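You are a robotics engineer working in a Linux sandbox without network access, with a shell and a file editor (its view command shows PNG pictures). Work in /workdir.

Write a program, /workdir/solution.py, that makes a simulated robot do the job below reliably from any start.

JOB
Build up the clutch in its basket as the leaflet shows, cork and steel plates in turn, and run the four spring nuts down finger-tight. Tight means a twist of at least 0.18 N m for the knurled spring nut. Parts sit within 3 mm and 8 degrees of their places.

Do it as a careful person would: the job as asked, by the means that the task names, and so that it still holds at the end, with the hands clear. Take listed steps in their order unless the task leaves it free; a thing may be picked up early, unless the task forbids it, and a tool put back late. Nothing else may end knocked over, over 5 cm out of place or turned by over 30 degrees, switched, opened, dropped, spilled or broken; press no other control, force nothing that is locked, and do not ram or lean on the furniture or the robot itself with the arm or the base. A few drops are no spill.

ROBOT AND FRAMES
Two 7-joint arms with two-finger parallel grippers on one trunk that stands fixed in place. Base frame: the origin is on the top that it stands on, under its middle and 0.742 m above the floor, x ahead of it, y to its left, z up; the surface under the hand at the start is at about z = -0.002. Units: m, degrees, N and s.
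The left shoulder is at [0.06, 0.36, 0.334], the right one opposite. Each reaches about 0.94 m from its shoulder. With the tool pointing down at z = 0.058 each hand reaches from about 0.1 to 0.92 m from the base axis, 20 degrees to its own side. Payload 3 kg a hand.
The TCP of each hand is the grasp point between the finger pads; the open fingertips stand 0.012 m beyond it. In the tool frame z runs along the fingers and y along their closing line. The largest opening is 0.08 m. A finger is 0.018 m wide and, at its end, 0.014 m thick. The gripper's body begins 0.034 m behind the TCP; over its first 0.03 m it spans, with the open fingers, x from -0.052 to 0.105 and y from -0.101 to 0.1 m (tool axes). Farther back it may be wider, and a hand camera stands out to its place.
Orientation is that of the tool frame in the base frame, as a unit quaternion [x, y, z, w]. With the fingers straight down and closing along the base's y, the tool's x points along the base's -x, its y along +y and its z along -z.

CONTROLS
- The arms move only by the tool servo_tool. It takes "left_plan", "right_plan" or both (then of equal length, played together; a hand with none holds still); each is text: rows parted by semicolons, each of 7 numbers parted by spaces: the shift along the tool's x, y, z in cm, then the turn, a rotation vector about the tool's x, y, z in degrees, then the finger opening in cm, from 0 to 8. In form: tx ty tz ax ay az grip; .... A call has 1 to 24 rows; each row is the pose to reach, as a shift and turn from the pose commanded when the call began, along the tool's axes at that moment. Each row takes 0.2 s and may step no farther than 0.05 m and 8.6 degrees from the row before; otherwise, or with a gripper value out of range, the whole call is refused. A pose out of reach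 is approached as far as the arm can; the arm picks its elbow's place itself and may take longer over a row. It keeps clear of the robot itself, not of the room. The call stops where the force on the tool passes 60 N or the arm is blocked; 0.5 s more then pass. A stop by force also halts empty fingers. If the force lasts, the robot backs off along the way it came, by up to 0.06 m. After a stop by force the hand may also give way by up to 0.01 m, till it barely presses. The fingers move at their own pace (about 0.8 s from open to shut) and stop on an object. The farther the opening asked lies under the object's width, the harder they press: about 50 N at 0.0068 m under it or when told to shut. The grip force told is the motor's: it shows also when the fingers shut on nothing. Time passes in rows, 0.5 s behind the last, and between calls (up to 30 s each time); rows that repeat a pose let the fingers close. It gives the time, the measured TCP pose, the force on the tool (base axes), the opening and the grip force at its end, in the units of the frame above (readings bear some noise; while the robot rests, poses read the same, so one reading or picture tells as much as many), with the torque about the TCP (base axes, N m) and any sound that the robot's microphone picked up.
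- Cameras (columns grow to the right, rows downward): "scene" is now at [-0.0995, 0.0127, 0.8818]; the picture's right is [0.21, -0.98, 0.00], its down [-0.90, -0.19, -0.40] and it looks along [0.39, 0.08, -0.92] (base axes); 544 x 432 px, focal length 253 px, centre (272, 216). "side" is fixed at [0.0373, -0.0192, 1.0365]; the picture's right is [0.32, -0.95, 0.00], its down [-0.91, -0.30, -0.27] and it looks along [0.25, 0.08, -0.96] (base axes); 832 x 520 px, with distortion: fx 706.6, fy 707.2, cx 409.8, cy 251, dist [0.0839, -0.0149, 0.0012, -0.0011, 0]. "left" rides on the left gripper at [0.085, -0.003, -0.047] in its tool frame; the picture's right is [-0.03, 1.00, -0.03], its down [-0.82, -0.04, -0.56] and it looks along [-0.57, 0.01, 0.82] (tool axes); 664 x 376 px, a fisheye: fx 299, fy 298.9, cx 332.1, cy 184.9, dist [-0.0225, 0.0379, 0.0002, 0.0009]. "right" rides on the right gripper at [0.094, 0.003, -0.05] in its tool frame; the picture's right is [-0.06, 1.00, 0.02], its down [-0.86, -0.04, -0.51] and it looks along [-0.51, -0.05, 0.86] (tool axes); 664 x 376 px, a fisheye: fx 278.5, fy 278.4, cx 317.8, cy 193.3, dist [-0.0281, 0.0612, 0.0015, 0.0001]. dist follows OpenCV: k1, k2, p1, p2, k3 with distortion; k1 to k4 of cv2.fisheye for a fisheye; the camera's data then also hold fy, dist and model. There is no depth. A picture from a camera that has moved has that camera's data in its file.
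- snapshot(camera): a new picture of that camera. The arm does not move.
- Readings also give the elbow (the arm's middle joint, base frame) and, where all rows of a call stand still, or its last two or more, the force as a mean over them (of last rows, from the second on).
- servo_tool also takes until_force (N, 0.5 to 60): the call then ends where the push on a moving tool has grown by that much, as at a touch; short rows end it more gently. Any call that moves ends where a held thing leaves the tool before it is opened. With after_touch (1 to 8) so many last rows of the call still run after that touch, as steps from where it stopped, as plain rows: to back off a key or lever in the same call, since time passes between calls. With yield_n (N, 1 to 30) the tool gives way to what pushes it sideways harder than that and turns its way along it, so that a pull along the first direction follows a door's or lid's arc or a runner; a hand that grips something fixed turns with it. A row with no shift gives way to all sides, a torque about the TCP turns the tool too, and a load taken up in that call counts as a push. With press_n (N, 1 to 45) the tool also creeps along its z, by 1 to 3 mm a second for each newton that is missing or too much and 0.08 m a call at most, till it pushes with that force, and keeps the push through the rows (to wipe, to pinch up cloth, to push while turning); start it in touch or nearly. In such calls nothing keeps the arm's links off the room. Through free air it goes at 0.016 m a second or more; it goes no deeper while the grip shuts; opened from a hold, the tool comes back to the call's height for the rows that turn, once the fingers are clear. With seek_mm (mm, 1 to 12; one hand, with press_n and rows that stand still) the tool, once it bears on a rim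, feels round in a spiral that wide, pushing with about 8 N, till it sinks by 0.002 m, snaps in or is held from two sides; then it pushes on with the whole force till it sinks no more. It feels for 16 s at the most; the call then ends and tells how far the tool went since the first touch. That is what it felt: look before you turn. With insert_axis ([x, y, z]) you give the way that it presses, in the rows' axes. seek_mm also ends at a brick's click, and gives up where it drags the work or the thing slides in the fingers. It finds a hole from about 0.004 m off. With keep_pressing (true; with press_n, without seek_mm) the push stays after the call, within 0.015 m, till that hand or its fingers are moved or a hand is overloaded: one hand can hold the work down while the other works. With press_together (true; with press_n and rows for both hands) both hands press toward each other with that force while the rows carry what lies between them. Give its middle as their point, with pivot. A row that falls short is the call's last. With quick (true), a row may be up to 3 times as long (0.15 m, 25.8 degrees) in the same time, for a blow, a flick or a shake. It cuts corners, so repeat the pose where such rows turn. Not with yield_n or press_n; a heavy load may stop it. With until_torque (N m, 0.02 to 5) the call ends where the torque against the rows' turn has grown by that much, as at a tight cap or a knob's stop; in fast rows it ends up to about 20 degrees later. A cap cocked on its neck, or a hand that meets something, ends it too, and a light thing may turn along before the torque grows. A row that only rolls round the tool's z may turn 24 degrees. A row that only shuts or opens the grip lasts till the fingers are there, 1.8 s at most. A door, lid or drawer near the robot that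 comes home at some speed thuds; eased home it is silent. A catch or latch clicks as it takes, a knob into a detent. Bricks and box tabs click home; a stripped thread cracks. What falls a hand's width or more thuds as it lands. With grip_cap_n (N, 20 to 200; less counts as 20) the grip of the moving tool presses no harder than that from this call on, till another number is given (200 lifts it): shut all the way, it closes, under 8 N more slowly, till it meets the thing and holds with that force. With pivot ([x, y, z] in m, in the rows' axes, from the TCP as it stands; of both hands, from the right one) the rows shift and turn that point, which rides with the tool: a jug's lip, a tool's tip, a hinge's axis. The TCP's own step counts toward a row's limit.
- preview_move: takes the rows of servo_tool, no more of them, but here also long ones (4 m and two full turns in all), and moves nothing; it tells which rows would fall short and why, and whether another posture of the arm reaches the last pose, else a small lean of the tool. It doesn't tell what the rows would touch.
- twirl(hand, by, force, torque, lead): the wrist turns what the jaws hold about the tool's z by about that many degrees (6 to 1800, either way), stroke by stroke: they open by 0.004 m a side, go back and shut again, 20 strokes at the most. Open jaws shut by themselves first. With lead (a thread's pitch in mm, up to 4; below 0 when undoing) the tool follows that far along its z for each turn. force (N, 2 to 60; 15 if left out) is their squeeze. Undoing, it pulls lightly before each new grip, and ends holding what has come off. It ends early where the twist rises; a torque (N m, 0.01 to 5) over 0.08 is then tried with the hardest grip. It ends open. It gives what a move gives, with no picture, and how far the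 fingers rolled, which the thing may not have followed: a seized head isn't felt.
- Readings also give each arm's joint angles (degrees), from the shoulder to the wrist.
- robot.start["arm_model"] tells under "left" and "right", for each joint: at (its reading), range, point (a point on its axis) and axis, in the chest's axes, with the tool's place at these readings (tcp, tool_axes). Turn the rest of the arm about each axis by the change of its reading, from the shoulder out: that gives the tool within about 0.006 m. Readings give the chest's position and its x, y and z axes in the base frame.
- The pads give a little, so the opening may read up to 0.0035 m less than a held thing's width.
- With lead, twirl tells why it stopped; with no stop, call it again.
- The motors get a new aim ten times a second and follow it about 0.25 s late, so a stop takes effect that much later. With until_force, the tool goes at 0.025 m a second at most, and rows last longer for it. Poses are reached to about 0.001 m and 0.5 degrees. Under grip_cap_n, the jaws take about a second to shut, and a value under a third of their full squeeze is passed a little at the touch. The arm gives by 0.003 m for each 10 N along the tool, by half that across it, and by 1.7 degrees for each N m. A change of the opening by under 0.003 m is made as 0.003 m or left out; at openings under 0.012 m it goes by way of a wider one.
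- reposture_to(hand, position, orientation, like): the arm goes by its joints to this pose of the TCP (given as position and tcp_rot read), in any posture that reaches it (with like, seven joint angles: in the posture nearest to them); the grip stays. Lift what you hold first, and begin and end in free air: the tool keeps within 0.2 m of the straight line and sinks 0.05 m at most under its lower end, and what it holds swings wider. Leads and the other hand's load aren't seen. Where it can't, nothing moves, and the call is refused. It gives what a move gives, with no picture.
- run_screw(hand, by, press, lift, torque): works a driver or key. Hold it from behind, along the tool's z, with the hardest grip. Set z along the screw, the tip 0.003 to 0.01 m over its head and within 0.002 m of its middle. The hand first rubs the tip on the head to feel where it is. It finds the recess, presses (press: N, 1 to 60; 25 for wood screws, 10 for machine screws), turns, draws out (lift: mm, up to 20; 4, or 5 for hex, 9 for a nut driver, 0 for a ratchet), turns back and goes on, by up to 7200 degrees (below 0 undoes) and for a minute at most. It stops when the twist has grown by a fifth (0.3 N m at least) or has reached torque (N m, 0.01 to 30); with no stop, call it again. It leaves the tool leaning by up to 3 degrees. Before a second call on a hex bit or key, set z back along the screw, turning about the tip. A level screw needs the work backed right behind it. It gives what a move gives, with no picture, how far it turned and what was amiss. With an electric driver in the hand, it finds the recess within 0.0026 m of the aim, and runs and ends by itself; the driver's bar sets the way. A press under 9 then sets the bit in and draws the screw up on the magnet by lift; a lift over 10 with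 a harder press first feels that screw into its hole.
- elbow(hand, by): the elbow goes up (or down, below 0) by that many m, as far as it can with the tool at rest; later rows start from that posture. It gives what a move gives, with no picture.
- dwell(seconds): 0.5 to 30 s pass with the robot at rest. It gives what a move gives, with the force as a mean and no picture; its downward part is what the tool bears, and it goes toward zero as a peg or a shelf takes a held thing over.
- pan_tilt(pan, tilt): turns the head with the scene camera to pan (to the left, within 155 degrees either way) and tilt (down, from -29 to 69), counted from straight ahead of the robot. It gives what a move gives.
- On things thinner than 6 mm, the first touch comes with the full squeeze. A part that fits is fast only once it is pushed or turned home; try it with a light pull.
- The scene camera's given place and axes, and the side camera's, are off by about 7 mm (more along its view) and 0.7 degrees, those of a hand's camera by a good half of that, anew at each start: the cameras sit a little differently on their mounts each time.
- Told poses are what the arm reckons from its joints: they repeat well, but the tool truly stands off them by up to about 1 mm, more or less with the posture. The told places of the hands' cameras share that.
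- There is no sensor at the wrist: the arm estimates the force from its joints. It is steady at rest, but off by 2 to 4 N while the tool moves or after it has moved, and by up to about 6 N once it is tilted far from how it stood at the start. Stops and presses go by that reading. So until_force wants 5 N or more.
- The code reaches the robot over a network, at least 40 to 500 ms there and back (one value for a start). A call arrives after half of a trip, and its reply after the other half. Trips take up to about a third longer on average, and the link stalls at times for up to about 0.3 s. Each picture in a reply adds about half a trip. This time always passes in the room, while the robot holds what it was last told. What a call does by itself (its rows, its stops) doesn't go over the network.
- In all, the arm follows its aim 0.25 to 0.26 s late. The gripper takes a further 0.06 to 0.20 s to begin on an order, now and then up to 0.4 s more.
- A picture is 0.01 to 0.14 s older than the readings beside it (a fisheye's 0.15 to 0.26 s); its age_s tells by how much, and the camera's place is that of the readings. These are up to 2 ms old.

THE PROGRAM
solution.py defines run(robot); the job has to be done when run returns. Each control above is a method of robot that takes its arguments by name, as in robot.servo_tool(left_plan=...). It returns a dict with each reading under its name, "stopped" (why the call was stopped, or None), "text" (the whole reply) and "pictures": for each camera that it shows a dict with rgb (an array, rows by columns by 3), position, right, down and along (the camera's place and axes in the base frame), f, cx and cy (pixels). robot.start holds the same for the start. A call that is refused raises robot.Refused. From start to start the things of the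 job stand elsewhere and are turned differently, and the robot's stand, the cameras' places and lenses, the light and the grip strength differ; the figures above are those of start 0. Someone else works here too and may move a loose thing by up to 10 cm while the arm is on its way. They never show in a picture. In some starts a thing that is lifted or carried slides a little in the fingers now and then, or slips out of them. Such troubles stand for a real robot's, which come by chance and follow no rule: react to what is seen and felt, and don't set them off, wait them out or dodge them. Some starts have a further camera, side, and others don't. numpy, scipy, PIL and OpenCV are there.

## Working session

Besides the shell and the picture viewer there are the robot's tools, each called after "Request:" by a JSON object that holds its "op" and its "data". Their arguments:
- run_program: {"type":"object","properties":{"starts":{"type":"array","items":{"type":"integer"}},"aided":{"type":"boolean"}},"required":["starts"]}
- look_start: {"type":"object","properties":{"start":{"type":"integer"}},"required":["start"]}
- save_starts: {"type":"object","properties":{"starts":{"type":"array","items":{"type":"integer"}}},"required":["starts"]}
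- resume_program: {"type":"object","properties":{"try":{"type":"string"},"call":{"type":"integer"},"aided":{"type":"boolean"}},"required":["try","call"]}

Start 0 reads:
time: 0.0
left_position: [0.6128, 0.2855, 0.3383]
left_tcp_rot: [-0.001, 1.0, 0.0, 0.0]
left_ft_force: [0.0, 0.0, 0.0]
left_moment: [0.0, 0.0, 0.0]
left_grip_width: 0.08
left_grip_force: 0.0
left_joint angles: [4.3, 1.5, 3.5, 115.7, -0.1, 62.8, 7.8]
left_elbow: [0.1502, 0.348, 0.6482]
right_position: [0.4542, -0.1707, 0.2921]
right_tcp_rot: [0.0, 1.0, 0.0, 0.0]
right_ft_force: [0.0, 0.0, 0.0]
right_moment: [0.0, 0.0, 0.0]
right_grip_width: 0.08
right_grip_force: 0.1
right_joint angles: [17.3, -16.4, 8.1, 142.6, 2.9, 53.7, 23.4]
right_elbow: [0.047, -0.3519, 0.6602]
chest position: [0.0001, -0.0, 0.334]
chest axes: [[1.0, 0.0004, 0.0], [-0.0004, 1.0, 0.0], [0.0, 0.0, 1.0]]
head pan, tilt: [12.0, 66.7]
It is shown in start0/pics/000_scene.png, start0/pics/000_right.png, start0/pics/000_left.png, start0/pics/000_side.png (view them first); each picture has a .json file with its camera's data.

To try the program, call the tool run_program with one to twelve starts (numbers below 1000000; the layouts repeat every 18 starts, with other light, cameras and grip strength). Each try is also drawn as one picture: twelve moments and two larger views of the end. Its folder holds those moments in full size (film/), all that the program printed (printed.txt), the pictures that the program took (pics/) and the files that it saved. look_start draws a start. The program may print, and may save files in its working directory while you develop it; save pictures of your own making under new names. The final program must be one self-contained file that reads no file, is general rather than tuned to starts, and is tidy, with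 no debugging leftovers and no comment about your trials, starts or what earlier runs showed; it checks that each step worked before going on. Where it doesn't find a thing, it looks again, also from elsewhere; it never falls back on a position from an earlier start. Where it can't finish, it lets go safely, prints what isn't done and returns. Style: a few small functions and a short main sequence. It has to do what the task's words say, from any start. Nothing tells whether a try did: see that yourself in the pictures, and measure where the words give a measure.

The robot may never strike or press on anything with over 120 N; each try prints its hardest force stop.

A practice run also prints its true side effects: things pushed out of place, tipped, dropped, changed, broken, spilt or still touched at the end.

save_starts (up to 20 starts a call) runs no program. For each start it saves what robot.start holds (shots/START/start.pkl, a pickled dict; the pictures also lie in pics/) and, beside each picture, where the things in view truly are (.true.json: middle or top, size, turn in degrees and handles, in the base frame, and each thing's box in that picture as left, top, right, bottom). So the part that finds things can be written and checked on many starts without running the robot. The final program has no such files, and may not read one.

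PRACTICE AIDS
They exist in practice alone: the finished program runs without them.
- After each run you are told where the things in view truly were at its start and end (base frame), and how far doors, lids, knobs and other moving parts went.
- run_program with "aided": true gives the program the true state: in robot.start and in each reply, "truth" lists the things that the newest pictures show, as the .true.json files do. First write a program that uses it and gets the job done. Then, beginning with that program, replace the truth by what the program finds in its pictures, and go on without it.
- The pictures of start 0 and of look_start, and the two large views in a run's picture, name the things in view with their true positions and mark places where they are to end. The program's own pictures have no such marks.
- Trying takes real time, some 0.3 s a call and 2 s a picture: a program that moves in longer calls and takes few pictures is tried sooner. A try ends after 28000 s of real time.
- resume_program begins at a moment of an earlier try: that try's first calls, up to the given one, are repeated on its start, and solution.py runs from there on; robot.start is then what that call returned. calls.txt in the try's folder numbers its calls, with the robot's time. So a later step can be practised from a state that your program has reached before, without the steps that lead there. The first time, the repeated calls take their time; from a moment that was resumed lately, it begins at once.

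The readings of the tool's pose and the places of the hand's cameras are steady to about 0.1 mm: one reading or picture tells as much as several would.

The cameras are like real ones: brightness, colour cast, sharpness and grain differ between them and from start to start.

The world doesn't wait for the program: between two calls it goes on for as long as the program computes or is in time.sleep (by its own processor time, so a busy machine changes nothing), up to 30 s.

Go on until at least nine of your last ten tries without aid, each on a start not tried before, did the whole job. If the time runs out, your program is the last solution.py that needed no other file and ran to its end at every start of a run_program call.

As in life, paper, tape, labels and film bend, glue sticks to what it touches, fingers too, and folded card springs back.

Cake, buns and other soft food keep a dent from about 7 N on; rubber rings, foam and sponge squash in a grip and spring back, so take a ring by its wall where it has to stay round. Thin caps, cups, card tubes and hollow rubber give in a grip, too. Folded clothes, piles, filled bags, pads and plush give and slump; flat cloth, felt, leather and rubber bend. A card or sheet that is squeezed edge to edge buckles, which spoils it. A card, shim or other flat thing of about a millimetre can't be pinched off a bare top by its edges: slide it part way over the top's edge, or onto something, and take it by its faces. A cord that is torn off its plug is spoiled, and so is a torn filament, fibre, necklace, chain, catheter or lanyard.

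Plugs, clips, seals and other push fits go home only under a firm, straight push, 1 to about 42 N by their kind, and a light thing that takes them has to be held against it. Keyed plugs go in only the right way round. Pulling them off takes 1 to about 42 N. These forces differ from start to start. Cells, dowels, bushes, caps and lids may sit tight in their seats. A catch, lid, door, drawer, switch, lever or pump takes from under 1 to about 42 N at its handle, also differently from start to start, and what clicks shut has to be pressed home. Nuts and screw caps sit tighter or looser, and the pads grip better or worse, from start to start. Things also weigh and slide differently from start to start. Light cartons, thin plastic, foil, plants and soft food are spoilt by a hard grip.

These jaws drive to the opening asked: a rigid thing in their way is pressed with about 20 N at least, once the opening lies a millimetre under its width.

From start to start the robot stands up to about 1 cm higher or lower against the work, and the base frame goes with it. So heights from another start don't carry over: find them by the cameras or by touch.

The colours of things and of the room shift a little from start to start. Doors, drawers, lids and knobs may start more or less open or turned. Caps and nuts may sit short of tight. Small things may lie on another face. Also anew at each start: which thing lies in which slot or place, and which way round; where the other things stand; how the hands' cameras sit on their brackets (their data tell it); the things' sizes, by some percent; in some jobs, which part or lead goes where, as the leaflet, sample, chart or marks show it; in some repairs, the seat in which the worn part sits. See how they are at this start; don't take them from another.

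```bash
cd /workdir; ls -laR . | head -60; cat start0/pics/*.json; nproc; free -g
```

```text
.:
total 16
drwxr-xr-x  4 agent agent 4096 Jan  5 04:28 .
drwxr-xr-x 22 root  root  4096 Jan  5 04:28 ..
drwxr-xr-x  2 agent agent 4096 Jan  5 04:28 pics
drwxr-xr-x  3 agent agent 4096 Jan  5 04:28 start0

./pics:
total 8
drwxr-xr-x 2 agent agent 4096 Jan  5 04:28 .
drwxr-xr-x 4 agent agent 4096 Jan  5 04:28 ..

./start0:
total 12
drwxr-xr-x 3 agent agent 4096 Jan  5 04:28 .
drwxr-xr-x 4 agent agent 4096 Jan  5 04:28 ..
drwxr-xr-x 2 agent agent 4096 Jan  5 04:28 pics

./start0/pics:
total 1704
drwxr-xr-x 2 agent agent   4096 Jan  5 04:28 .
drwxr-xr-x 3 agent agent   4096 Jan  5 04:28 ..
-rw-r--r-- 1 agent agent    273 Jan  1  1970 000_left.json
-rw-r--r-- 1 agent agent 346737 Jan  1  1970 000_left.png
-rw-r--r-- 1 agent agent    276 Jan  1  1970 000_right.json
-rw-r--r-- 1 agent agent 355691 Jan  1  1970 000_right.png
-rw-r--r-- 1 agent agent    199 Jan  1  1970 000_scene.json
-rw-r--r-- 1 agent agent 360260 Jan  1  1970 000_scene.png
-rw-r--r-- 1 agent agent    276 Jan  1  1970 000_side.json
-rw-r--r-- 1 agent agent 652840 Jan  1  1970 000_side.png
{"position": [0.5266, 0.2829, 0.3857], "right": [0.0238, 0.9992, 0.0328], "down": [0.8238, -0.0381, 0.5656], "along": [0.5664, 0.0135, -0.824], "f": 299.0, "cx": 332.1, "cy": 184.9, "fy": 298.9, "dist": [-0.0225, 0.0379, 0.0002, 0.0009], "model": "fisheye", "age_s": 0.185}{"position": [0.3592, -0.1682, 0.3427], "right": [0.0573, 0.9982, -0.0185], "down": [0.8586, -0.0398, 0.511], "along": [0.5093, -0.0452, -0.8594], "f": 278.5, "cx": 317.8, "cy": 193.3, "fy": 278.4, "dist": [-0.0281, 0.0612, 0.0015, 0.0001], "model": "fisheye", "age_s": 0.203}{"position": [-0.0995, 0.0127, 0.8818], "right": [0.2075, -0.9782, 0.0], "down": [-0.8982,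 -0.1905, -0.3963], "along": [0.3876, 0.0822, -0.9181], "f": 252.9, "cx": 272.0, "cy": 216.0, "age_s": 0.042}{"position": [0.0373, -0.0192, 1.0365], "right": [0.3152, -0.949, 0.0], "down": [-0.9147, -0.3038, -0.2664], "along": [0.2528, 0.084, -0.9639], "f": 706.6, "cx": 409.8, "cy": 251.0, "fy": 707.2, "dist": [0.0839, -0.0149, 0.0012, -0.0011, 0], "model": "radial", "age_s": 0.054}2
               total        used        free      shared  buff/cache   available
Mem:               3           0           3           0           0           3
Swap:              0           0           0
```

View /workdir/start0/pics/000_scene.png

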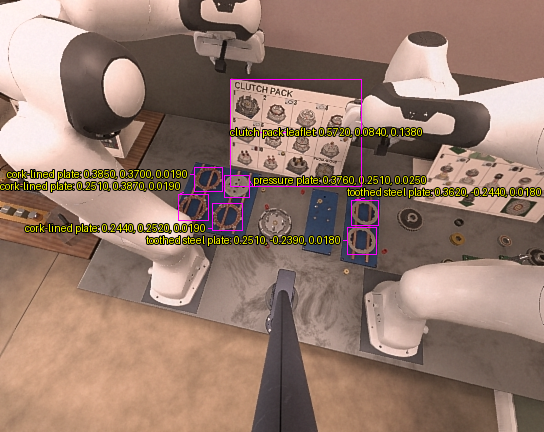

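View /workdir/start0/pics/000_right.png

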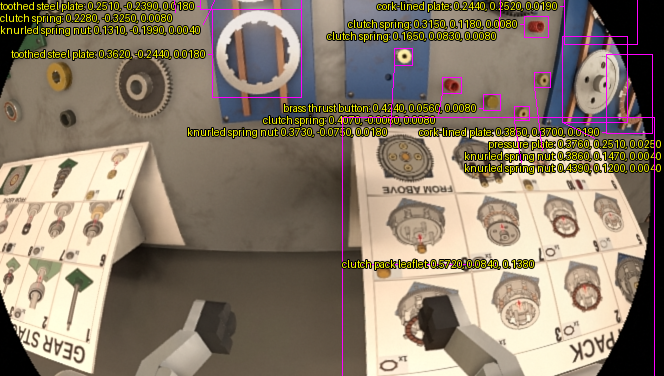

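View /workdir/start0/pics/000_left.png

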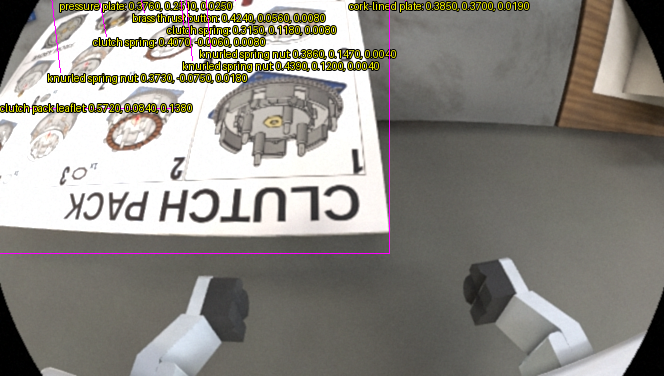

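View /workdir/start0/pics/000_side.png

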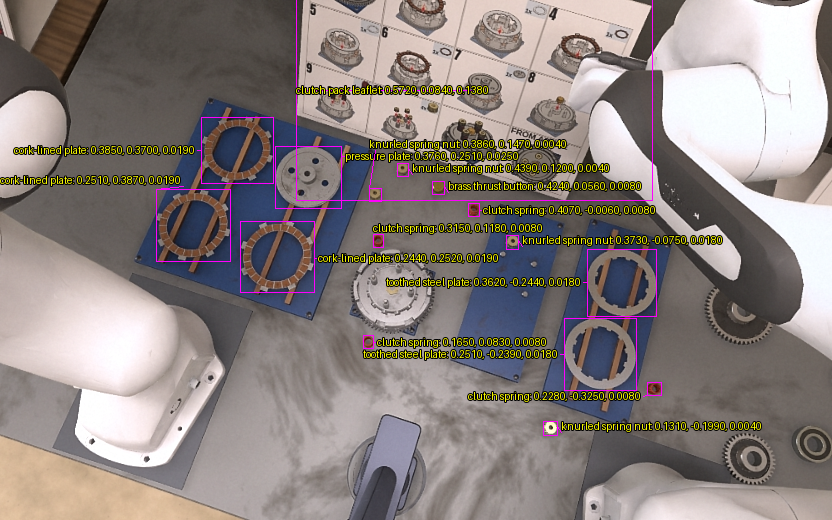

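Request:
{"op": "save_starts", "data": {"starts": [0,1,2,3,4,5,6,7,8,9,10,11,12,13,14,15,16,17]}}

```text
shots/0: start.pkl, pics/000_scene.true.json, pics/000_right.true.json, pics/000_left.true.json, pics/000_side.true.json
shots/1: start.pkl, pics/000_scene.true.json, pics/000_right.true.json, pics/000_left.true.json, pics/000_side.true.json
shots/2: start.pkl, pics/000_scene.true.json, pics/000_right.true.json, pics/000_left.true.json, pics/000_side.true.json
shots/3: start.pkl, pics/000_scene.true.json, pics/000_right.true.json, pics/000_left.true.json, pics/000_side.true.json
shots/4: start.pkl, pics/000_scene.true.json, pics/000_right.true.json, pics/000_left.true.json, pics/000_side.true.json
shots/5: start.pkl, pics/000_scene.true.json, pics/000_right.true.json, pics/000_left.true.json, pics/000_side.true.json
shots/6: start.pkl, pics/000_scene.true.json, pics/000_right.true.json, pics/000_left.true.json, pics/000_side.true.json
shots/7: start.pkl, pics/000_scene.true.json, pics/000_right.true.json, pics/000_left.true.json, pics/000_side.true.json
shots/8: start.pkl, pics/000_scene.true.json, pics/000_right.true.json, pics/000_left.true.json, pics/000_side.true.json
shots/9: start.pkl, pics/000_scene.true.json, pics/000_right.true.json, pics/000_left.true.json, pics/000_side.true.json
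shots/10: start.pkl, pics/000_scene.true.json, pics/000_right.true.json, pics/000_left.true.json, pics/000_side.true.json
shots/11: start.pkl, pics/000_scene.true.json, pics/000_right.true.json, pics/000_left.true.json, pics/000_side.true.json
shots/12: start.pkl, pics/000_scene.true.json, pics/000_right.true.json, pics/000_left.true.json, pics/000_side.true.json
shots/13: start.pkl, pics/000_scene.true.json, pics/000_right.true.json, pics/000_left.true.json, pics/000_side.true.json
shots/14: start.pkl, pics/000_scene.true.json, pics/000_right.true.json, pics/000_left.true.json, pics/000_side.true.json
shots/15: start.pkl, pics/000_scene.true.json, pics/000_right.true.json, pics/000_left.true.json, pics/000_side.true.json
shots/16: start.pkl, pics/000_scene.true.json, pics/000_right.true.json, pics/000_left.true.json, pics/000_side.true.json
shots/17: start.pkl, pics/000_scene.true.json, pics/000_right.true.json, pics/000_left.true.json, pics/000_side.true.json
```

```bash
cd /workdir; ls shots shots/0 shots/0/pics; cat shots/0/pics/*side*.true.json; python -c "import sys,cv2,numpy,scipy;print(sys.version,cv2.__version__,numpy.__version__,scipy.__version__)"; pip list 2>/dev/null
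```

```text
shots:
0
1
10
11
12
13
14
15
16
17
2
3
4
5
6
7
8
9

shots/0:
pics
start.pkl

shots/0/pics:
000_left.json
000_left.png
000_left.true.json
000_right.json
000_right.png
000_right.true.json
000_scene.json
000_scene.png
000_scene.true.json
000_side.json
000_side.png
000_side.true.json
{"time_s": 0.0, "things": [{"name": "cork-lined plate", "centre": [0.244, 0.252, 0.019], "size": [0.111, 0.111, 0.003], "yaw": -91.0, "tilt": 0, "foot_top_z": [0.017, 0.02], "box": [240, 221, 314, 292]}, {"name": "toothed steel plate", "centre": [0.251, -0.239, 0.018], "size": [0.1, 0.1, 0.002], "yaw": -81.0, "tilt": 0, "foot_top_z": [0.017, 0.019], "box": [564, 318, 636, 390]}, {"name": "cork-lined plate", "centre": [0.251, 0.387, 0.019], "size": [0.111, 0.111, 0.003], "yaw": -85.0, "tilt": 0, "foot_top_z": [0.017, 0.02], "box": [156, 189, 230, 261]}, {"name": "toothed steel plate", "centre": [0.362, -0.244, 0.018], "size": [0.1, 0.1, 0.002], "yaw": -106.0, "tilt": 0, "foot_top_z": [0.017, 0.019], "box": [587, 249, 656, 316]}, {"name": "cork-lined plate", "centre": [0.385, 0.37, 0.019], "size": [0.111, 0.111, 0.003], "yaw": -89.0, "tilt": 0, "foot_top_z": [0.017, 0.02], "box": [201, 117, 273, 183]}, {"name": "pressure plate", "centre": [0.376, 0.251, 0.025], "size": [0.099, 0.099, 0.017], "yaw": -94.0, "tilt": 0, "foot_top_z": [0.017, 0.034], "box": [275, 146, 341, 208]}, {"name": "brass thrust button", "centre": [0.424, 0.056, 0.008], "size": [0.019, 0.019, 0.02], "yaw": 25.0, "tilt": 0, "foot_top_z": [-0.002, 0.018], "box": [432, 181, 444, 194]}, {"name": "clutch spring", "centre": [0.315, 0.118, 0.008], "size": [0.016, 0.016, 0.02], "yaw": 43.0, "tilt": 0, "foot_top_z": [-0.002, 0.018], "box": [373, 234, 383, 247]}, {"name": "clutch spring", "centre": [0.165, 0.083, 0.008], "size":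 [0.016, 0.016, 0.02], "yaw": 96.0, "tilt": 0, "foot_top_z": [-0.002, 0.018], "box": [363, 335, 373, 348]}, {"name": "clutch spring", "centre": [0.407, -0.006, 0.008], "size": [0.016, 0.016, 0.02], "yaw": 95.0, "tilt": 0, "foot_top_z": [-0.002, 0.018], "box": [468, 203, 479, 216]}, {"name": "clutch spring", "centre": [0.228, -0.325, 0.008], "size": [0.016, 0.016, 0.02], "yaw": -78.0, "tilt": 0, "foot_top_z": [-0.002, 0.018], "box": [647, 382, 661, 395]}, {"name": "knurled spring nut", "centre": [0.386, 0.147, 0.004], "size": [0.018, 0.018, 0.011], "yaw": 120.0, "tilt": 0, "foot_top_z": [-0.002, 0.009], "box": [369, 188, 381, 201]}, {"name": "knurled spring nut", "centre": [0.131, -0.199, 0.004], "size": [0.018, 0.018, 0.011], "yaw": 5.0, "tilt": 0, "foot_top_z": [-0.002, 0.009], "box": [543, 421, 557, 435]}, {"name": "knurled spring nut", "centre": [0.439, 0.12, 0.004], "size": [0.018, 0.018, 0.011], "yaw": 47.0, "tilt": 0, "foot_top_z": [-0.002, 0.009], "box": [397, 163, 408, 176]}, {"name": "knurled spring nut", "centre": [0.373, -0.075, 0.018], "size": [0.018, 0.018, 0.011], "yaw": -105.0, "tilt": 0, "foot_top_z": [0.013, 0.024], "box": [506, 235, 518, 249]}, {"name": "clutch pack leaflet", "centre": [0.572, 0.084, 0.138], "size": [0.445, 0.204, 0.281], "yaw": -91.0, "tilt": 0, "foot_top_z": [-0.002, 0.279], "box": [296, -22, 652, 200]}]}3.13.15 (main, Aug  5 2026, 12:25:43) [GCC 15.3.0] 4.12.0 2.3.5 1.16.1
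```

```bash
cd /workdir; cat > /tmp/a.py <<'E'
import pickle, json, glob
import numpy as np
s=pickle.load(open('shots/0/start.pkl','rb'))
for k,v in s.items():
    if k=='pictures':
        for c,p in v.items(): print(c,{a:(b if a!='rgb' else b.shape) for a,b in p.items()})
    else: print(k,repr(v))
for i in range(18):
    s=pickle.load(open(f'shots/{i}/start.pkl','rb'))
    print('---',i,list(s['pictures']),s['left_position'],s['right_position'],s['left_tcp_rot'],s['right_tcp_rot'])
    seen={}
    for f in glob.glob(f'shots/{i}/pics/*.true.json'):
        for t in json.load(open(f))['things']:
            seen[(t['name'],tuple(t['centre']))]=t
    if i<6:
      for k in sorted(seen): 
        t=seen[k]; print('  ',t['name'],t['centre'],t['size'],t['yaw'],t['tilt'],t['foot_top_z'])
E
python /tmp/a.py
```

```text
stopped None
text 'time: 0.0\nleft_position: [0.6128, 0.2855, 0.3383]\nleft_tcp_rot: [-0.001, 1.0, 0.0, 0.0]\nleft_ft_force: [0.0, 0.0, 0.0]\nleft_moment: [0.0, 0.0, 0.0]\nleft_grip_width: 0.08\nleft_grip_force: 0.0\nleft_joint angles: [4.3, 1.5, 3.5, 115.7, -0.1, 62.8, 7.8]\nleft_elbow: [0.1502, 0.348, 0.6482]\nright_position: [0.4542, -0.1707, 0.2921]\nright_tcp_rot: [0.0, 1.0, 0.0, 0.0]\nright_ft_force: [0.0, 0.0, 0.0]\nright_moment: [0.0, 0.0, 0.0]\nright_grip_width: 0.08\nright_grip_force: 0.1\nright_joint angles: [17.3, -16.4, 8.1, 142.6, 2.9, 53.7, 23.4]\nright_elbow: [0.047, -0.3519, 0.6602]\nchest position: [0.0001, -0.0, 0.334]\nchest axes: [[1.0, 0.0004, 0.0], [-0.0004, 1.0, 0.0], [0.0, 0.0, 1.0]]\nhead pan, tilt: [12.0, 66.7]'
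time 0.0
left_position [0.6128, 0.2855, 0.3383]
left_tcp_rot [-0.001, 1.0, 0.0, 0.0]
left_ft_force [0.0, 0.0, 0.0]
left_moment [0.0, 0.0, 0.0]
left_grip_width 0.08
left_grip_force 0.0
left_joint angles [4.3, 1.5, 3.5, 115.7, -0.1, 62.8, 7.8]
left_elbow [0.1502, 0.348, 0.6482]
right_position [0.4542, -0.1707, 0.2921]
right_tcp_rot [0.0, 1.0, 0.0, 0.0]
right_ft_force [0.0, 0.0, 0.0]
right_moment [0.0, 0.0, 0.0]
right_grip_width 0.08
right_grip_force 0.1
right_joint angles [17.3, -16.4, 8.1, 142.6, 2.9, 53.7, 23.4]
right_elbow [0.047, -0.3519, 0.6602]
chest position [0.0001, -0.0, 0.334]
chest axes [[1.0, 0.0004, 0.0], [-0.0004, 1.0, 0.0], [0.0, 0.0, 1.0]]
head pan, tilt [12.0, 66.7]
scene {'position': array([-0.0995,  0.0127,  0.8818]), 'right': array([ 0.2075, -0.9782,  0.    ]), 'down': array([-0.8982, -0.1905, -0.3963]), 'along': array([ 0.3876,  0.0822, -0.9181]), 'f': 252.9, 'cx': 272.0, 'cy': 216.0, 'age_s': 0.042, 'rgb': (432, 544, 3)}
right {'position': array([ 0.3592, -0.1682,  0.3427]), 'right': array([ 0.0573,  0.9982, -0.0185]), 'down': array([ 0.8586, -0.0398,  0.511 ]), 'along': array([ 0.5093, -0.0452, -0.8594]), 'f': 278.5, 'cx': 317.8, 'cy': 193.3, 'fy': 278.4, 'dist': array([-0.0281,  0.0612,  0.0015,  0.0001]), 'model': 'fisheye', 'age_s': 0.203, 'rgb': (376, 664, 3)}
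left {'position': array([0.5266, 0.2829, 0.3857]), 'right': array([0.0238, 0.9992, 0.0328]), 'down': array([ 0.8238, -0.0381,  0.5656]), 'along': array([ 0.5664,  0.0135, -0.824 ]), 'f': 299.0, 'cx': 332.1, 'cy': 184.9, 'fy': 298.9, 'dist': array([-0.0225,  0.0379,  0.0002,  0.0009]), 'model': 'fisheye', 'age_s': 0.185, 'rgb': (376, 664, 3)}
side {'position': array([ 0.0373, -0.0192,  1.0365]), 'right': array([ 0.3152, -0.949 ,  0.    ]), 'down': array([-0.9147, -0.3038, -0.2664]), 'along': array([ 0.2528,  0.084 , -0.9639]), 'f': 706.6, 'cx': 409.8, 'cy': 251.0, 'fy': 707.2, 'dist': array([ 0.0839, -0.0149,  0.0012, -0.0011,  0.    ]), 'model': 'radial', 'age_s': 0.054, 'rgb': (520, 832, 3)}
arm_model {'left': {'at': [4.26, 1.52, 3.46, 115.72, -0.12, 62.78, 7.82], 'range': [[-164.0, 164.0], [-99.0, 99.0], [-164.0, 164.0], [6.0, 174.0], [-164.0, 164.0], [-33.0, 179.0], [-209.0, 119.0]], 'point': [[0.06, 0.36, 0.0], [0.06, 0.36, 0.0], [0.0683, 0.3594, 0.3159], [0.1501, 0.3483, 0.3137], [0.5258, 0.2972, 0.2114], [0.5258, 0.2972, 0.2114], [0.6129, 0.2853, 0.1043]], 'axis': [[0.0, 0.0, -1.0], [0.0743, 0.9972, 0.0], [-0.0264, 0.002, -0.9997], [0.1344, 0.9909, -0.0016], [-0.881, 0.1202, 0.4577], [0.1353, 0.9908, 0.0002], [0.0002, -0.0002, 1.0]], 'slides': [False, False, False, False, False, False, False], 'tcp': [0.6129, 0.2853, 0.0043], 'tool_axes': [[-1.0, -0.0007, 0.0002], [-0.0007, 1.0, 0.0002], [-0.0002, 0.0002, -1.0]]}, 'right': {'at': [17.3, -16.35, 8.11, 142.55, 2.85, 53.71, 23.43], 'range': [[-164.0, 164.0], [-99.0, 99.0], [-164.0, 164.0], [6.0, 174.0], [-164.0, 164.0], [-33.0, 179.0], [-209.0, 119.0]], 'point': [[0.06, -0.36, 0.0], [0.06, -0.36, 0.0], [-0.0249, -0.3865, 0.3033], [0.0464, -0.352, 0.3262], [0.3735, -0.206, 0.1652], [0.3735, -0.206, 0.1652], [0.4542, -0.171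, 0.0582]], 'axis': [[0.0, 0.0, 1.0], [-0.2974, 0.9548, 0.0], [-0.2688, -0.0837, 0.9595], [-0.4237, 0.9049, -0.0397], [0.7394, 0.3202, -0.5923], [-0.3971, 0.9178, 0.0004], [-0.0006, 0.0002, -1.0]], 'slides': [False, False, False, False, False, False, False], 'tcp': [0.4541, -0.171, -0.0418], 'tool_axes': [[-1.0, 0.0005, 0.0006], [0.0005, 1.0, 0.0002], [-0.0006, 0.0002, -1.0]]}}
--- 0 ['scene', 'right', 'left', 'side'] [0.6128, 0.2855, 0.3383] [0.4542, -0.1707, 0.2921] [-0.001, 1.0, 0.0, 0.0] [0.0, 1.0, 0.0, 0.0]
   brass thrust button [0.424, 0.056, 0.008] [0.019, 0.019, 0.02] 25.0 0 [-0.002, 0.018]
   clutch pack leaflet [0.572, 0.084, 0.138] [0.445, 0.204, 0.281] -91.0 0 [-0.002, 0.279]
   clutch spring [0.165, 0.083, 0.008] [0.016, 0.016, 0.02] 96.0 0 [-0.002, 0.018]
   clutch spring [0.228, -0.325, 0.008] [0.016, 0.016, 0.02] -78.0 0 [-0.002, 0.018]
   clutch spring [0.315, 0.118, 0.008] [0.016, 0.016, 0.02] 43.0 0 [-0.002, 0.018]
   clutch spring [0.407, -0.006, 0.008] [0.016, 0.016, 0.02] 95.0 0 [-0.002, 0.018]
   cork-lined plate [0.244, 0.252, 0.019] [0.111, 0.111, 0.003] -91.0 0 [0.017, 0.02]
   cork-lined plate [0.251, 0.387, 0.019] [0.111, 0.111, 0.003] -85.0 0 [0.017, 0.02]
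   cork-lined plate [0.385, 0.37, 0.019] [0.111, 0.111, 0.003] -89.0 0 [0.017, 0.02]
   knurled spring nut [0.131, -0.199, 0.004] [0.018, 0.018, 0.011] 5.0 0 [-0.002, 0.009]
   knurled spring nut [0.373, -0.075, 0.018] [0.018, 0.018, 0.011] -105.0 0 [0.013, 0.024]
   knurled spring nut [0.386, 0.147, 0.004] [0.018, 0.018, 0.011] 120.0 0 [-0.002, 0.009]
   knurled spring nut [0.439, 0.12, 0.004] [0.018, 0.018, 0.011] 47.0 0 [-0.002, 0.009]
   pressure plate [0.376, 0.251, 0.025] [0.099, 0.099, 0.017] -94.0 0 [0.017, 0.034]
   toothed steel plate [0.251, -0.239, 0.018] [0.1, 0.1, 0.002] -81.0 0 [0.017, 0.019]
   toothed steel plate [0.362, -0.244, 0.018] [0.1, 0.1, 0.002] -106.0 0 [0.017, 0.019]
--- 1 ['scene', 'right', 'left', 'side'] [0.5191, 0.075, 0.3336] [0.4998, -0.3456, 0.2997] [0.001, 1.0, 0.0, 0.001] [0.0, 1.0, 0.0, 0.0]
   brass thrust button [0.439, -0.046, 0.009] [0.019, 0.019, 0.021] 6.0 180 [-0.002, 0.019]
   clutch pack leaflet [0.579, 0.094, 0.122] [0.391, 0.179, 0.247] -87.0 0 [-0.002, 0.245]
   clutch spring [0.154, -0.119, 0.009] [0.016, 0.016, 0.021] 170.0 0 [-0.002, 0.019]
   clutch spring [0.294, -0.146, 0.024] [0.016, 0.016, 0.021] -11.0 0 [0.013, 0.034]
   clutch spring [0.342, 0.043, 0.009] [0.016, 0.016, 0.021] 75.0 0 [-0.002, 0.019]
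   clutch spring [0.396, 0.112, 0.009] [0.016, 0.016, 0.021] -18.0 0 [-0.002, 0.019]
   cork-lined plate [0.242, 0.199, 0.019] [0.113, 0.113, 0.003] -83.0 0 [0.017, 0.021]
   cork-lined plate [0.243, 0.337, 0.019] [0.113, 0.113, 0.003] -96.0 0 [0.017, 0.021]
   cork-lined plate [0.368, 0.335, 0.019] [0.113, 0.113, 0.003] -87.0 0 [0.017, 0.021]
   knurled spring nut [0.22, -0.074, 0.004] [0.018, 0.018, 0.011] 179.0 0 [-0.002, 0.01]
   knurled spring nut [0.331, -0.071, 0.004] [0.018, 0.018, 0.011] -32.0 0 [-0.002, 0.01]
   knurled spring nut [0.419, -0.019, 0.004] [0.018, 0.018, 0.011] 53.0 0 [-0.002, 0.01]
   knurled spring nut [0.514, -0.233, 0.004] [0.018, 0.018, 0.011] 133.0 0 [-0.002, 0.01]
   pressure plate [0.385, 0.188, 0.026] [0.101, 0.101, 0.017] -78.0 0 [0.017, 0.034]
   toothed steel plate [0.275, -0.298, 0.018] [0.102, 0.102, 0.002] -84.0 0 [0.017, 0.019]
   toothed steel plate [0.429, -0.289, 0.018] [0.102, 0.102, 0.002] -94.0 0 [0.017, 0.019]
--- 2 ['scene', 'right', 'left', 'side'] [0.6639, 0.1757, 0.3717] [0.5129, -0.3304, 0.3603] [0.0, 1.0, 0.0, 0.0] [0.0, 1.0, 0.0, 0.0]
   brass thrust button [0.068, -0.115, 0.004] [0.019, 0.019, 0.021] -77.0 0 [-0.007, 0.014]
   clutch pack leaflet [0.591, -0.082, 0.129] [0.429, 0.197, 0.271] -95.0 0 [-0.007, 0.264]
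   clutch spring [0.128, 0.063, 0.004] [0.016, 0.016, 0.021] 151.0 0 [-0.007, 0.014]
   clutch spring [0.147, -0.045, 0.004] [0.016, 0.016, 0.021] 69.0 0 [-0.007, 0.014]
   clutch spring [0.302, -0.18, 0.019] [0.016, 0.016, 0.021] -48.0 0 [0.008, 0.029]
   clutch spring [0.456, -0.19, 0.004] [0.016, 0.016, 0.021] -26.0 0 [-0.007, 0.014]
   cork-lined plate [0.275, 0.19, 0.014] [0.113, 0.113, 0.003] -100.0 0 [0.012, 0.015]
   cork-lined plate [0.289, 0.342, 0.014] [0.113, 0.113, 0.003] -82.0 0 [0.012, 0.015]
   cork-lined plate [0.44, 0.332, 0.014] [0.113, 0.113, 0.003] -80.0 0 [0.012, 0.015]
   knurled spring nut [0.341, 0.107, -0.001] [0.018, 0.018, 0.011] -27.0 0 [-0.007, 0.004]
   knurled spring nut [0.363, 0.017, -0.001] [0.018, 0.018, 0.011] 19.0 0 [-0.007, 0.004]
   knurled spring nut [0.386, -0.383, -0.001] [0.018, 0.018, 0.011] 84.0 0 [-0.007, 0.004]
   knurled spring nut [0.409, -0.045, -0.001] [0.018, 0.018, 0.011] 40.0 0 [-0.007, 0.004]
   pressure plate [0.427, 0.182, 0.021] [0.101, 0.101, 0.017] -96.0 0 [0.012, 0.029]
   toothed steel plate [0.244, -0.284, 0.013] [0.102, 0.102, 0.002] -103.0 0 [0.012, 0.014]
   toothed steel plate [0.394, -0.292, 0.013] [0.102, 0.102, 0.002] -98.0 0 [0.012, 0.014]
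--- 3 ['scene', 'right', 'left', 'side'] [0.601, 0.2067, 0.3105] [0.6027, -0.224, 0.3608] [0.0, 1.0, 0.0, 0.0] [-0.001, 1.0, 0.0, 0.0]
   brass thrust button [0.418, -0.017, 0.008] [0.02, 0.02, 0.022] -113.0 0 [-0.003, 0.019]
   clutch pack leaflet [0.61, 0.054, 0.134] [0.434, 0.199, 0.274] -87.0 0 [-0.003, 0.271]
   clutch spring [0.201, -0.172, 0.008] [0.017, 0.017, 0.022] -70.0 0 [-0.003, 0.019]
   clutch spring [0.283, -0.11, 0.024] [0.017, 0.017, 0.022] 62.0 0 [0.013, 0.035]
   clutch spring [0.394, 0.099, 0.008] [0.017, 0.017, 0.022] -134.0 0 [-0.003, 0.019]
   clutch spring [0.525, -0.228, 0.008] [0.017, 0.017, 0.022] 40.0 0 [-0.003, 0.019]
   cork-lined plate [0.25, 0.388, 0.018] [0.12, 0.12, 0.003] -79.0 0 [0.016, 0.019]
   cork-lined plate [0.267, 0.243, 0.018] [0.12, 0.12, 0.003] -79.0 0 [0.016, 0.019]
   cork-lined plate [0.387, 0.389, 0.018] [0.12, 0.12, 0.003] -86.0 0 [0.016, 0.019]
   knurled spring nut [0.21, -0.003, 0.003] [0.019, 0.019, 0.012] -122.0 0 [-0.003, 0.009]
   knurled spring nut [0.346, 0.034, 0.003] [0.019, 0.019, 0.012] -63.0 0 [-0.003, 0.009]
   knurled spring nut [0.466, -0.1, 0.019] [0.019, 0.019, 0.012] -23.0 0 [0.013, 0.025]
   knurled spring nut [0.485, -0.31, 0.003] [0.019, 0.019, 0.012] -115.0 0 [-0.003, 0.009]
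   pressure plate [0.422, 0.231, 0.025] [0.107, 0.107, 0.018] -76.0 0 [0.016, 0.034]
   toothed steel plate [0.28, -0.247, 0.017] [0.108, 0.108, 0.002] -86.0 0 [0.016, 0.018]
   toothed steel plate [0.438, -0.235, 0.017] [0.108, 0.108, 0.002] -79.0 0 [0.016, 0.018]
--- 4 ['scene', 'right', 'left', 'side'] [0.6564, 0.1464, 0.3265] [0.4525, -0.2611, 0.3145] [0.0, 1.0, 0.0, 0.0] [0.0, 1.0, 0.0, 0.0]
   brass thrust button [0.412, 0.026, 0.007] [0.019, 0.019, 0.021] 7.0 0 [-0.003, 0.017]
   clutch pack leaflet [0.604, -0.051, 0.135] [0.438, 0.201, 0.277] -98.0 0 [-0.003, 0.273]
   clutch spring [0.178, -0.049, 0.007] [0.016, 0.016, 0.021] 180.0 0 [-0.003, 0.017]
   clutch spring [0.243, -0.378, 0.007] [0.016, 0.016, 0.021] -22.0 0 [-0.003, 0.017]
   clutch spring [0.287, -0.086, 0.007] [0.016, 0.016, 0.021] -81.0 0 [-0.003, 0.017]
   clutch spring [0.388, -0.23, 0.004] [0.016, 0.016, 0.021] -6.0 90 [-0.007, 0.015]
   cork-lined plate [0.301, 0.194, 0.017] [0.112, 0.112, 0.003] -90.0 0 [0.016, 0.019]
   cork-lined plate [0.305, 0.344, 0.017] [0.112, 0.112, 0.003] -102.0 0 [0.016, 0.019]
   cork-lined plate [0.445, 0.293, 0.017] [0.112, 0.112, 0.003] -101.0 0 [0.016, 0.019]
   knurled spring nut [0.136, -0.16, 0.002] [0.018, 0.018, 0.011] 74.0 0 [-0.003, 0.008]
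   knurled spring nut [0.146, -0.003, 0.002] [0.018, 0.018, 0.011] -6.0 0 [-0.003, 0.008]
   knurled spring nut [0.155, 0.097, 0.002] [0.018, 0.018, 0.011] 162.0 0 [-0.003, 0.008]
   knurled spring nut [0.163, -0.2, 0.002] [0.018, 0.018, 0.011] -137.0 0 [-0.003, 0.008]
   pressure plate [0.436, 0.174, 0.024] [0.1, 0.1, 0.017] -101.0 0 [0.016, 0.032]
   toothed steel plate [0.242, -0.297, 0.016] [0.101, 0.101, 0.002] -92.0 0 [0.016, 0.017]
   toothed steel plate [0.399, -0.316, 0.016] [0.101, 0.101, 0.002] -109.0 0 [0.016, 0.017]
--- 5 ['scene', 'right', 'left', 'side'] [0.5861, 0.1441, 0.358] [0.4627, -0.2959, 0.332] [0.0, 1.0, 0.0, 0.0] [0.0, 1.0, 0.0, 0.0]
   brass thrust button [0.224, -0.212, 0.007] [0.019, 0.019, 0.02] -150.0 0 [-0.003, 0.018]
   clutch pack leaflet [0.619, 0.004, 0.128] [0.413, 0.189, 0.261] -86.0 0 [-0.003, 0.258]
   clutch spring [0.434, -0.077, 0.007] [0.016, 0.016, 0.02] -149.0 0 [-0.003, 0.018]
   clutch spring [0.471, -0.129, 0.022] [0.016, 0.016, 0.02] 46.0 0 [0.012, 0.033]
   clutch spring [0.53, -0.256, 0.007] [0.016, 0.016, 0.02] 115.0 0 [-0.003, 0.018]
   clutch spring [0.533, -0.358, 0.007] [0.016, 0.016, 0.02] 154.0 0 [-0.003, 0.018]
   cork-lined plate [0.257, 0.152, 0.018] [0.112, 0.112, 0.003] -89.0 0 [0.016, 0.019]
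   cork-lined plate [0.262, 0.286, 0.018] [0.112, 0.112, 0.003] -92.0 0 [0.016, 0.019]
   cork-lined plate [0.381, 0.281, 0.018] [0.112, 0.112, 0.003] -87.0 0 [0.016, 0.019]
   knurled spring nut [0.246, 0.039, 0.003] [0.018, 0.018, 0.011] -95.0 0 [-0.003, 0.008]
   knurled spring nut [0.368, 0.046, 0.003] [0.018, 0.018, 0.011] 93.0 0 [-0.003, 0.008]
   knurled spring nut [0.376, -0.003, 0.003] [0.018, 0.018, 0.011] -42.0 0 [-0.003, 0.008]
   knurled spring nut [0.44, 0.018, 0.003] [0.018, 0.018, 0.011] 119.0 0 [-0.003, 0.008]
   pressure plate [0.402, 0.138, 0.025] [0.1, 0.1, 0.017] -82.0 0 [0.016, 0.033]
   toothed steel plate [0.314, -0.328, 0.017] [0.1, 0.1, 0.002] -87.0 0 [0.016, 0.018]
   toothed steel plate [0.439, -0.317, 0.017] [0.1, 0.1, 0.002] -87.0 0 [0.016, 0.018]
--- 6 ['scene', 'right', 'left', 'side'] [0.6294, 0.2379, 0.3171] [0.5416, -0.2732, 0.2941] [-0.001, 1.0, -0.001, 0.0] [0.0, 1.0, 0.0, 0.0]
--- 7 ['scene', 'right', 'left', 'side'] [0.6018, 0.217, 0.3474] [0.4658, -0.1355, 0.269] [0.0, 1.0, 0.0, 0.0] [-0.001, 1.0, 0.0, 0.001]
--- 8 ['scene', 'right', 'left', 'side'] [0.5515, 0.1343, 0.3319] [0.5263, -0.3229, 0.3067] [0.0, 1.0, 0.0, 0.0] [0.0, 1.0, 0.0, 0.0]
--- 9 ['scene', 'right', 'left', 'side'] [0.5574, 0.047, 0.2938] [0.4836, -0.2992, 0.3266] [0.002, 1.0, 0.0, 0.001] [0.0, 1.0, 0.0, 0.0]
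--- 10 ['scene', 'right', 'left', 'side'] [0.6639, 0.1185, 0.3542] [0.4109, -0.3796, 0.3692] [0.0, 1.0, 0.0, 0.0] [-0.001, 1.0, 0.0, -0.001]
--- 11 ['scene', 'right', 'left', 'side'] [0.6281, 0.2027, 0.3289] [0.5082, -0.325, 0.371] [0.0, 1.0, 0.0, 0.0] [0.0, 1.0, 0.0, 0.0]
--- 12 ['scene', 'right', 'left', 'side'] [0.6265, 0.2742, 0.3287] [0.5042, -0.202, 0.315] [0.0, 1.0, 0.0, 0.0] [0.0, 1.0, 0.0, 0.0]
--- 13 ['scene', 'right', 'left', 'side'] [0.5393, 0.2206, 0.274] [0.4952, -0.2727, 0.2791] [0.0, 1.0, 0.0, 0.0] [0.0, 1.0, 0.0, 0.0]
--- 14 ['scene', 'right', 'left', 'side'] [0.5226, 0.2476, 0.3585] [0.5445, -0.1581, 0.3204] [0.0, 1.0, 0.0, 0.0] [0.0, 1.0, 0.0, 0.0]
--- 15 ['scene', 'right', 'left', 'side'] [0.5411, 0.0849, 0.3211] [0.4209, -0.3076, 0.353] [0.0, 1.0, 0.0, 0.0] [-0.001, 1.0, -0.001, 0.001]
--- 16 ['scene', 'right', 'left', 'side'] [0.5921, 0.1467, 0.3279] [0.5903, -0.3163, 0.3726] [0.0, 1.0, 0.0, 0.0] [0.001, 1.0, 0.0, 0.001]
--- 17 ['scene', 'right', 'left', 'side'] [0.5666, 0.2634, 0.3152] [0.6101, -0.148, 0.3256] [0.0, 1.0, 0.0, 0.0] [0.0, 1.0, 0.001, 0.0]
```

```bash
cd /workdir; mkdir -p v; python -c "
import cv2,numpy as np
for n,ids in enumerate([range(0,6),range(6,12),range(12,18)]):
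    ims=[cv2.resize(cv2.imread(f'shots/{i}/pics/000_side.png'),(832,520)) for i in ids]
    cv2.imwrite(f'v/side{n}.png',np.vstack([np.hstack(ims[k:k+2]) for k in (0,2,4)]))
"
```

```text
(no output)
```

View /workdir/v/side0.png

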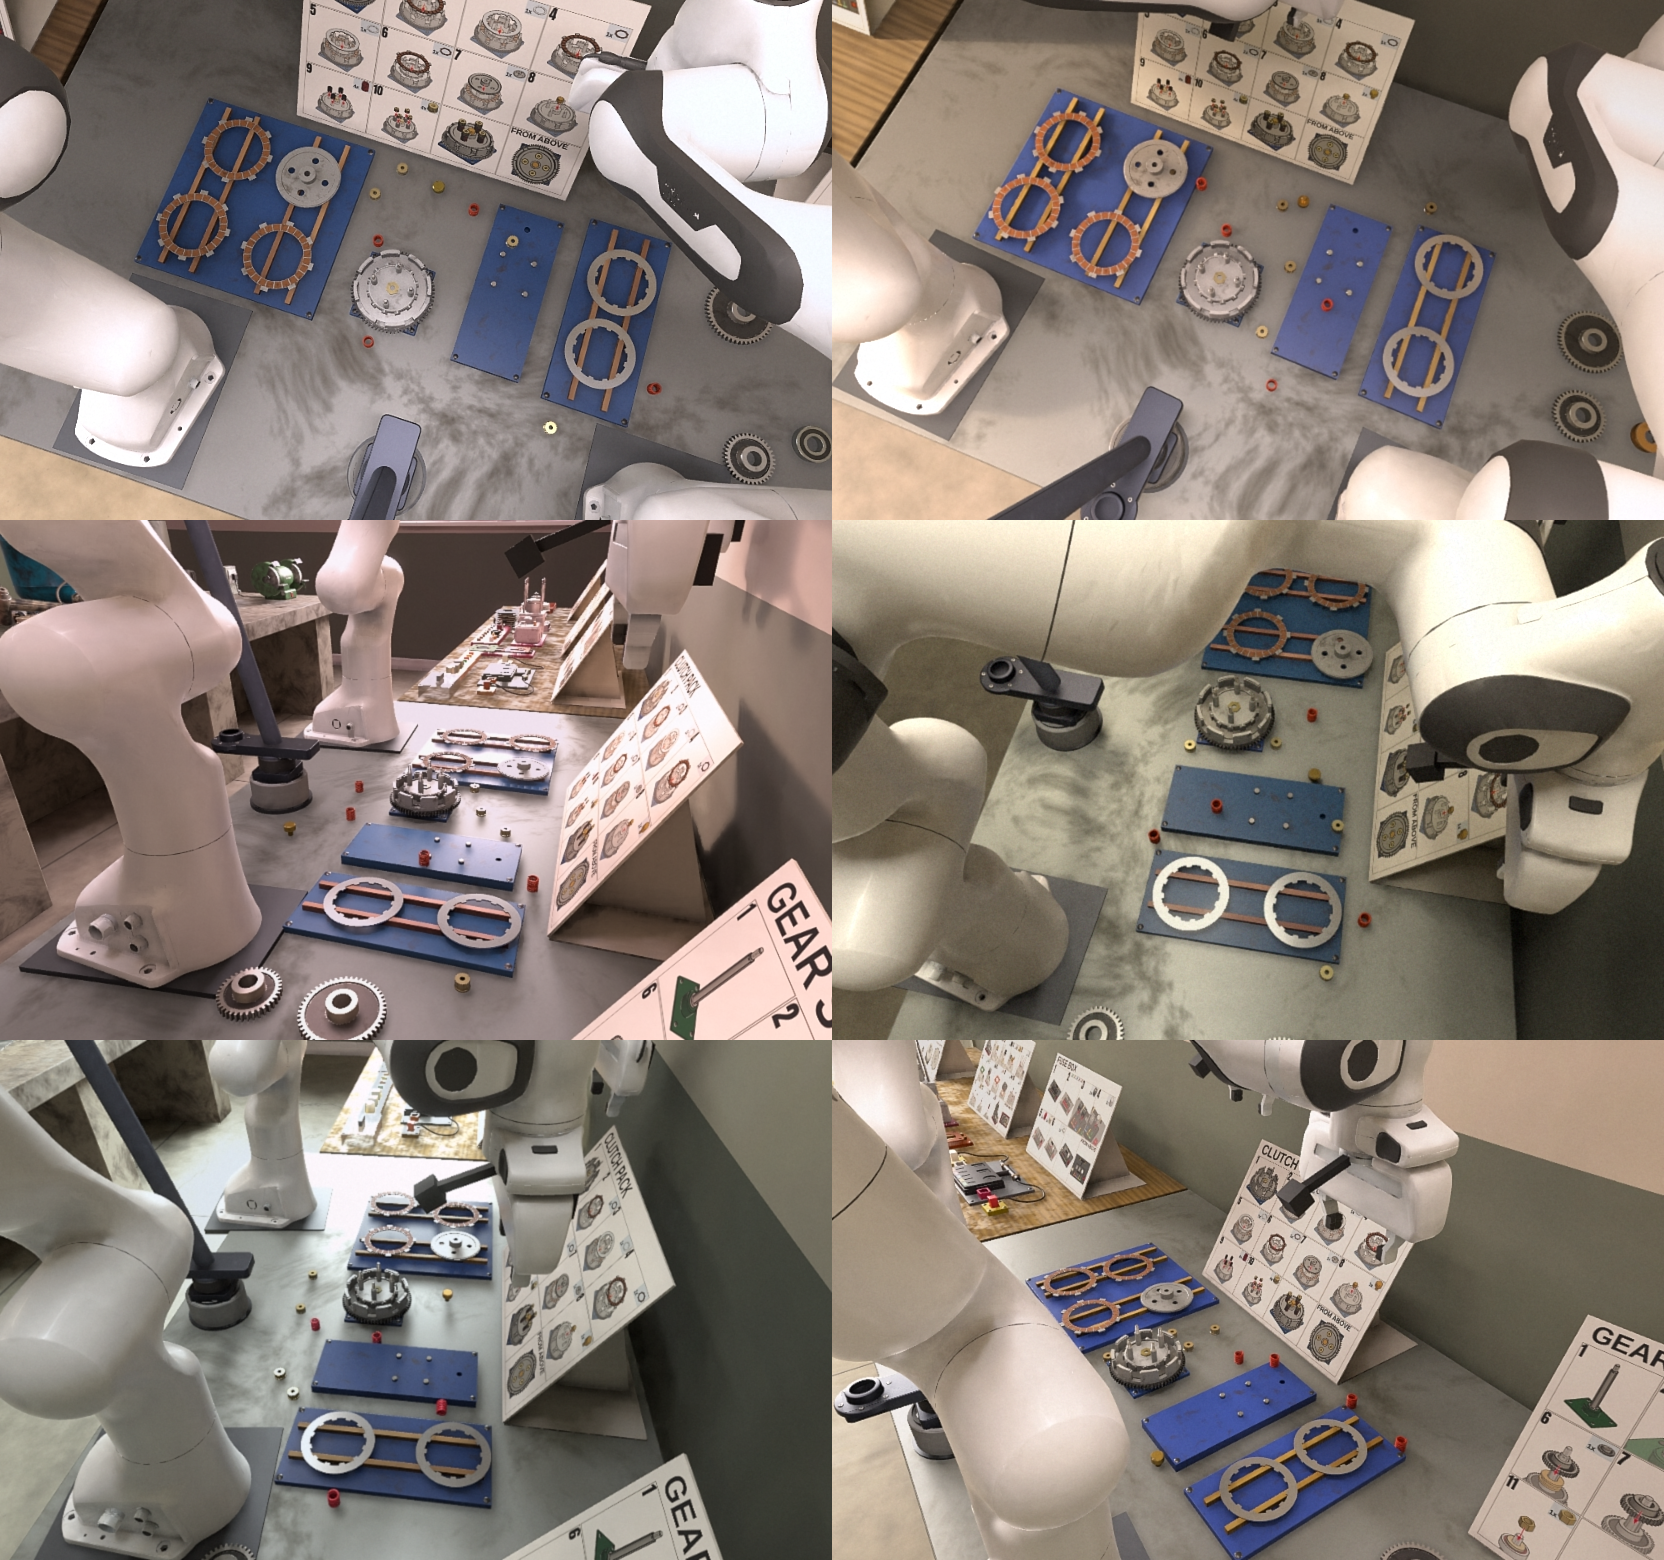

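Request:
{"op": "save_starts", "data": {"starts": [18,19,20,21,22,23,24,25,26,27,28,29,30,31,32,33,34,35,36,37]}}

```text
shots/18: start.pkl, pics/000_scene.true.json, pics/000_right.true.json, pics/000_left.true.json, pics/000_side.true.json
shots/19: start.pkl, pics/000_scene.true.json, pics/000_right.true.json, pics/000_left.true.json, pics/000_side.true.json
shots/20: start.pkl, pics/000_scene.true.json, pics/000_right.true.json, pics/000_left.true.json, pics/000_side.true.json
shots/21: start.pkl, pics/000_scene.true.json, pics/000_right.true.json, pics/000_left.true.json, pics/000_side.true.json
shots/22: start.pkl, pics/000_scene.true.json, pics/000_right.true.json, pics/000_left.true.json, pics/000_side.true.json
shots/23: start.pkl, pics/000_scene.true.json, pics/000_right.true.json, pics/000_left.true.json, pics/000_side.true.json
shots/24: start.pkl, pics/000_scene.true.json, pics/000_right.true.json, pics/000_left.true.json, pics/000_side.true.json
shots/25: start.pkl, pics/000_scene.true.json, pics/000_right.true.json, pics/000_left.true.json, pics/000_side.true.json
shots/26: start.pkl, pics/000_scene.true.json, pics/000_right.true.json, pics/000_left.true.json, pics/000_side.true.json
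shots/27: start.pkl, pics/000_scene.true.json, pics/000_right.true.json, pics/000_left.true.json, pics/000_side.true.json
shots/28: start.pkl, pics/000_scene.true.json, pics/000_right.true.json, pics/000_left.true.json, pics/000_side.true.json
shots/29: start.pkl, pics/000_scene.true.json, pics/000_right.true.json, pics/000_left.true.json, pics/000_side.true.json
shots/30: start.pkl, pics/000_scene.true.json, pics/000_right.true.json, pics/000_left.true.json, pics/000_side.true.json
shots/31: start.pkl, pics/000_scene.true.json, pics/000_right.true.json, pics/000_left.true.json, pics/000_side.true.json
shots/32: start.pkl, pics/000_scene.true.json, pics/000_right.true.json, pics/000_left.true.json, pics/000_side.true.json
shots/33: start.pkl, pics/000_scene.true.json, pics/000_right.true.json, pics/000_left.true.json, pics/000_side.true.json
shots/34: start.pkl, pics/000_scene.true.json, pics/000_right.true.json, pics/000_left.true.json, pics/000_side.true.json
shots/35: start.pkl, pics/000_scene.true.json, pics/000_right.true.json, pics/000_left.true.json, pics/000_side.true.json
shots/36: start.pkl, pics/000_scene.true.json, pics/000_right.true.json, pics/000_left.true.json, pics/000_side.true.json
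shots/37: start.pkl, pics/000_scene.true.json, pics/000_right.true.json, pics/000_left.true.json, pics/000_side.true.json
```

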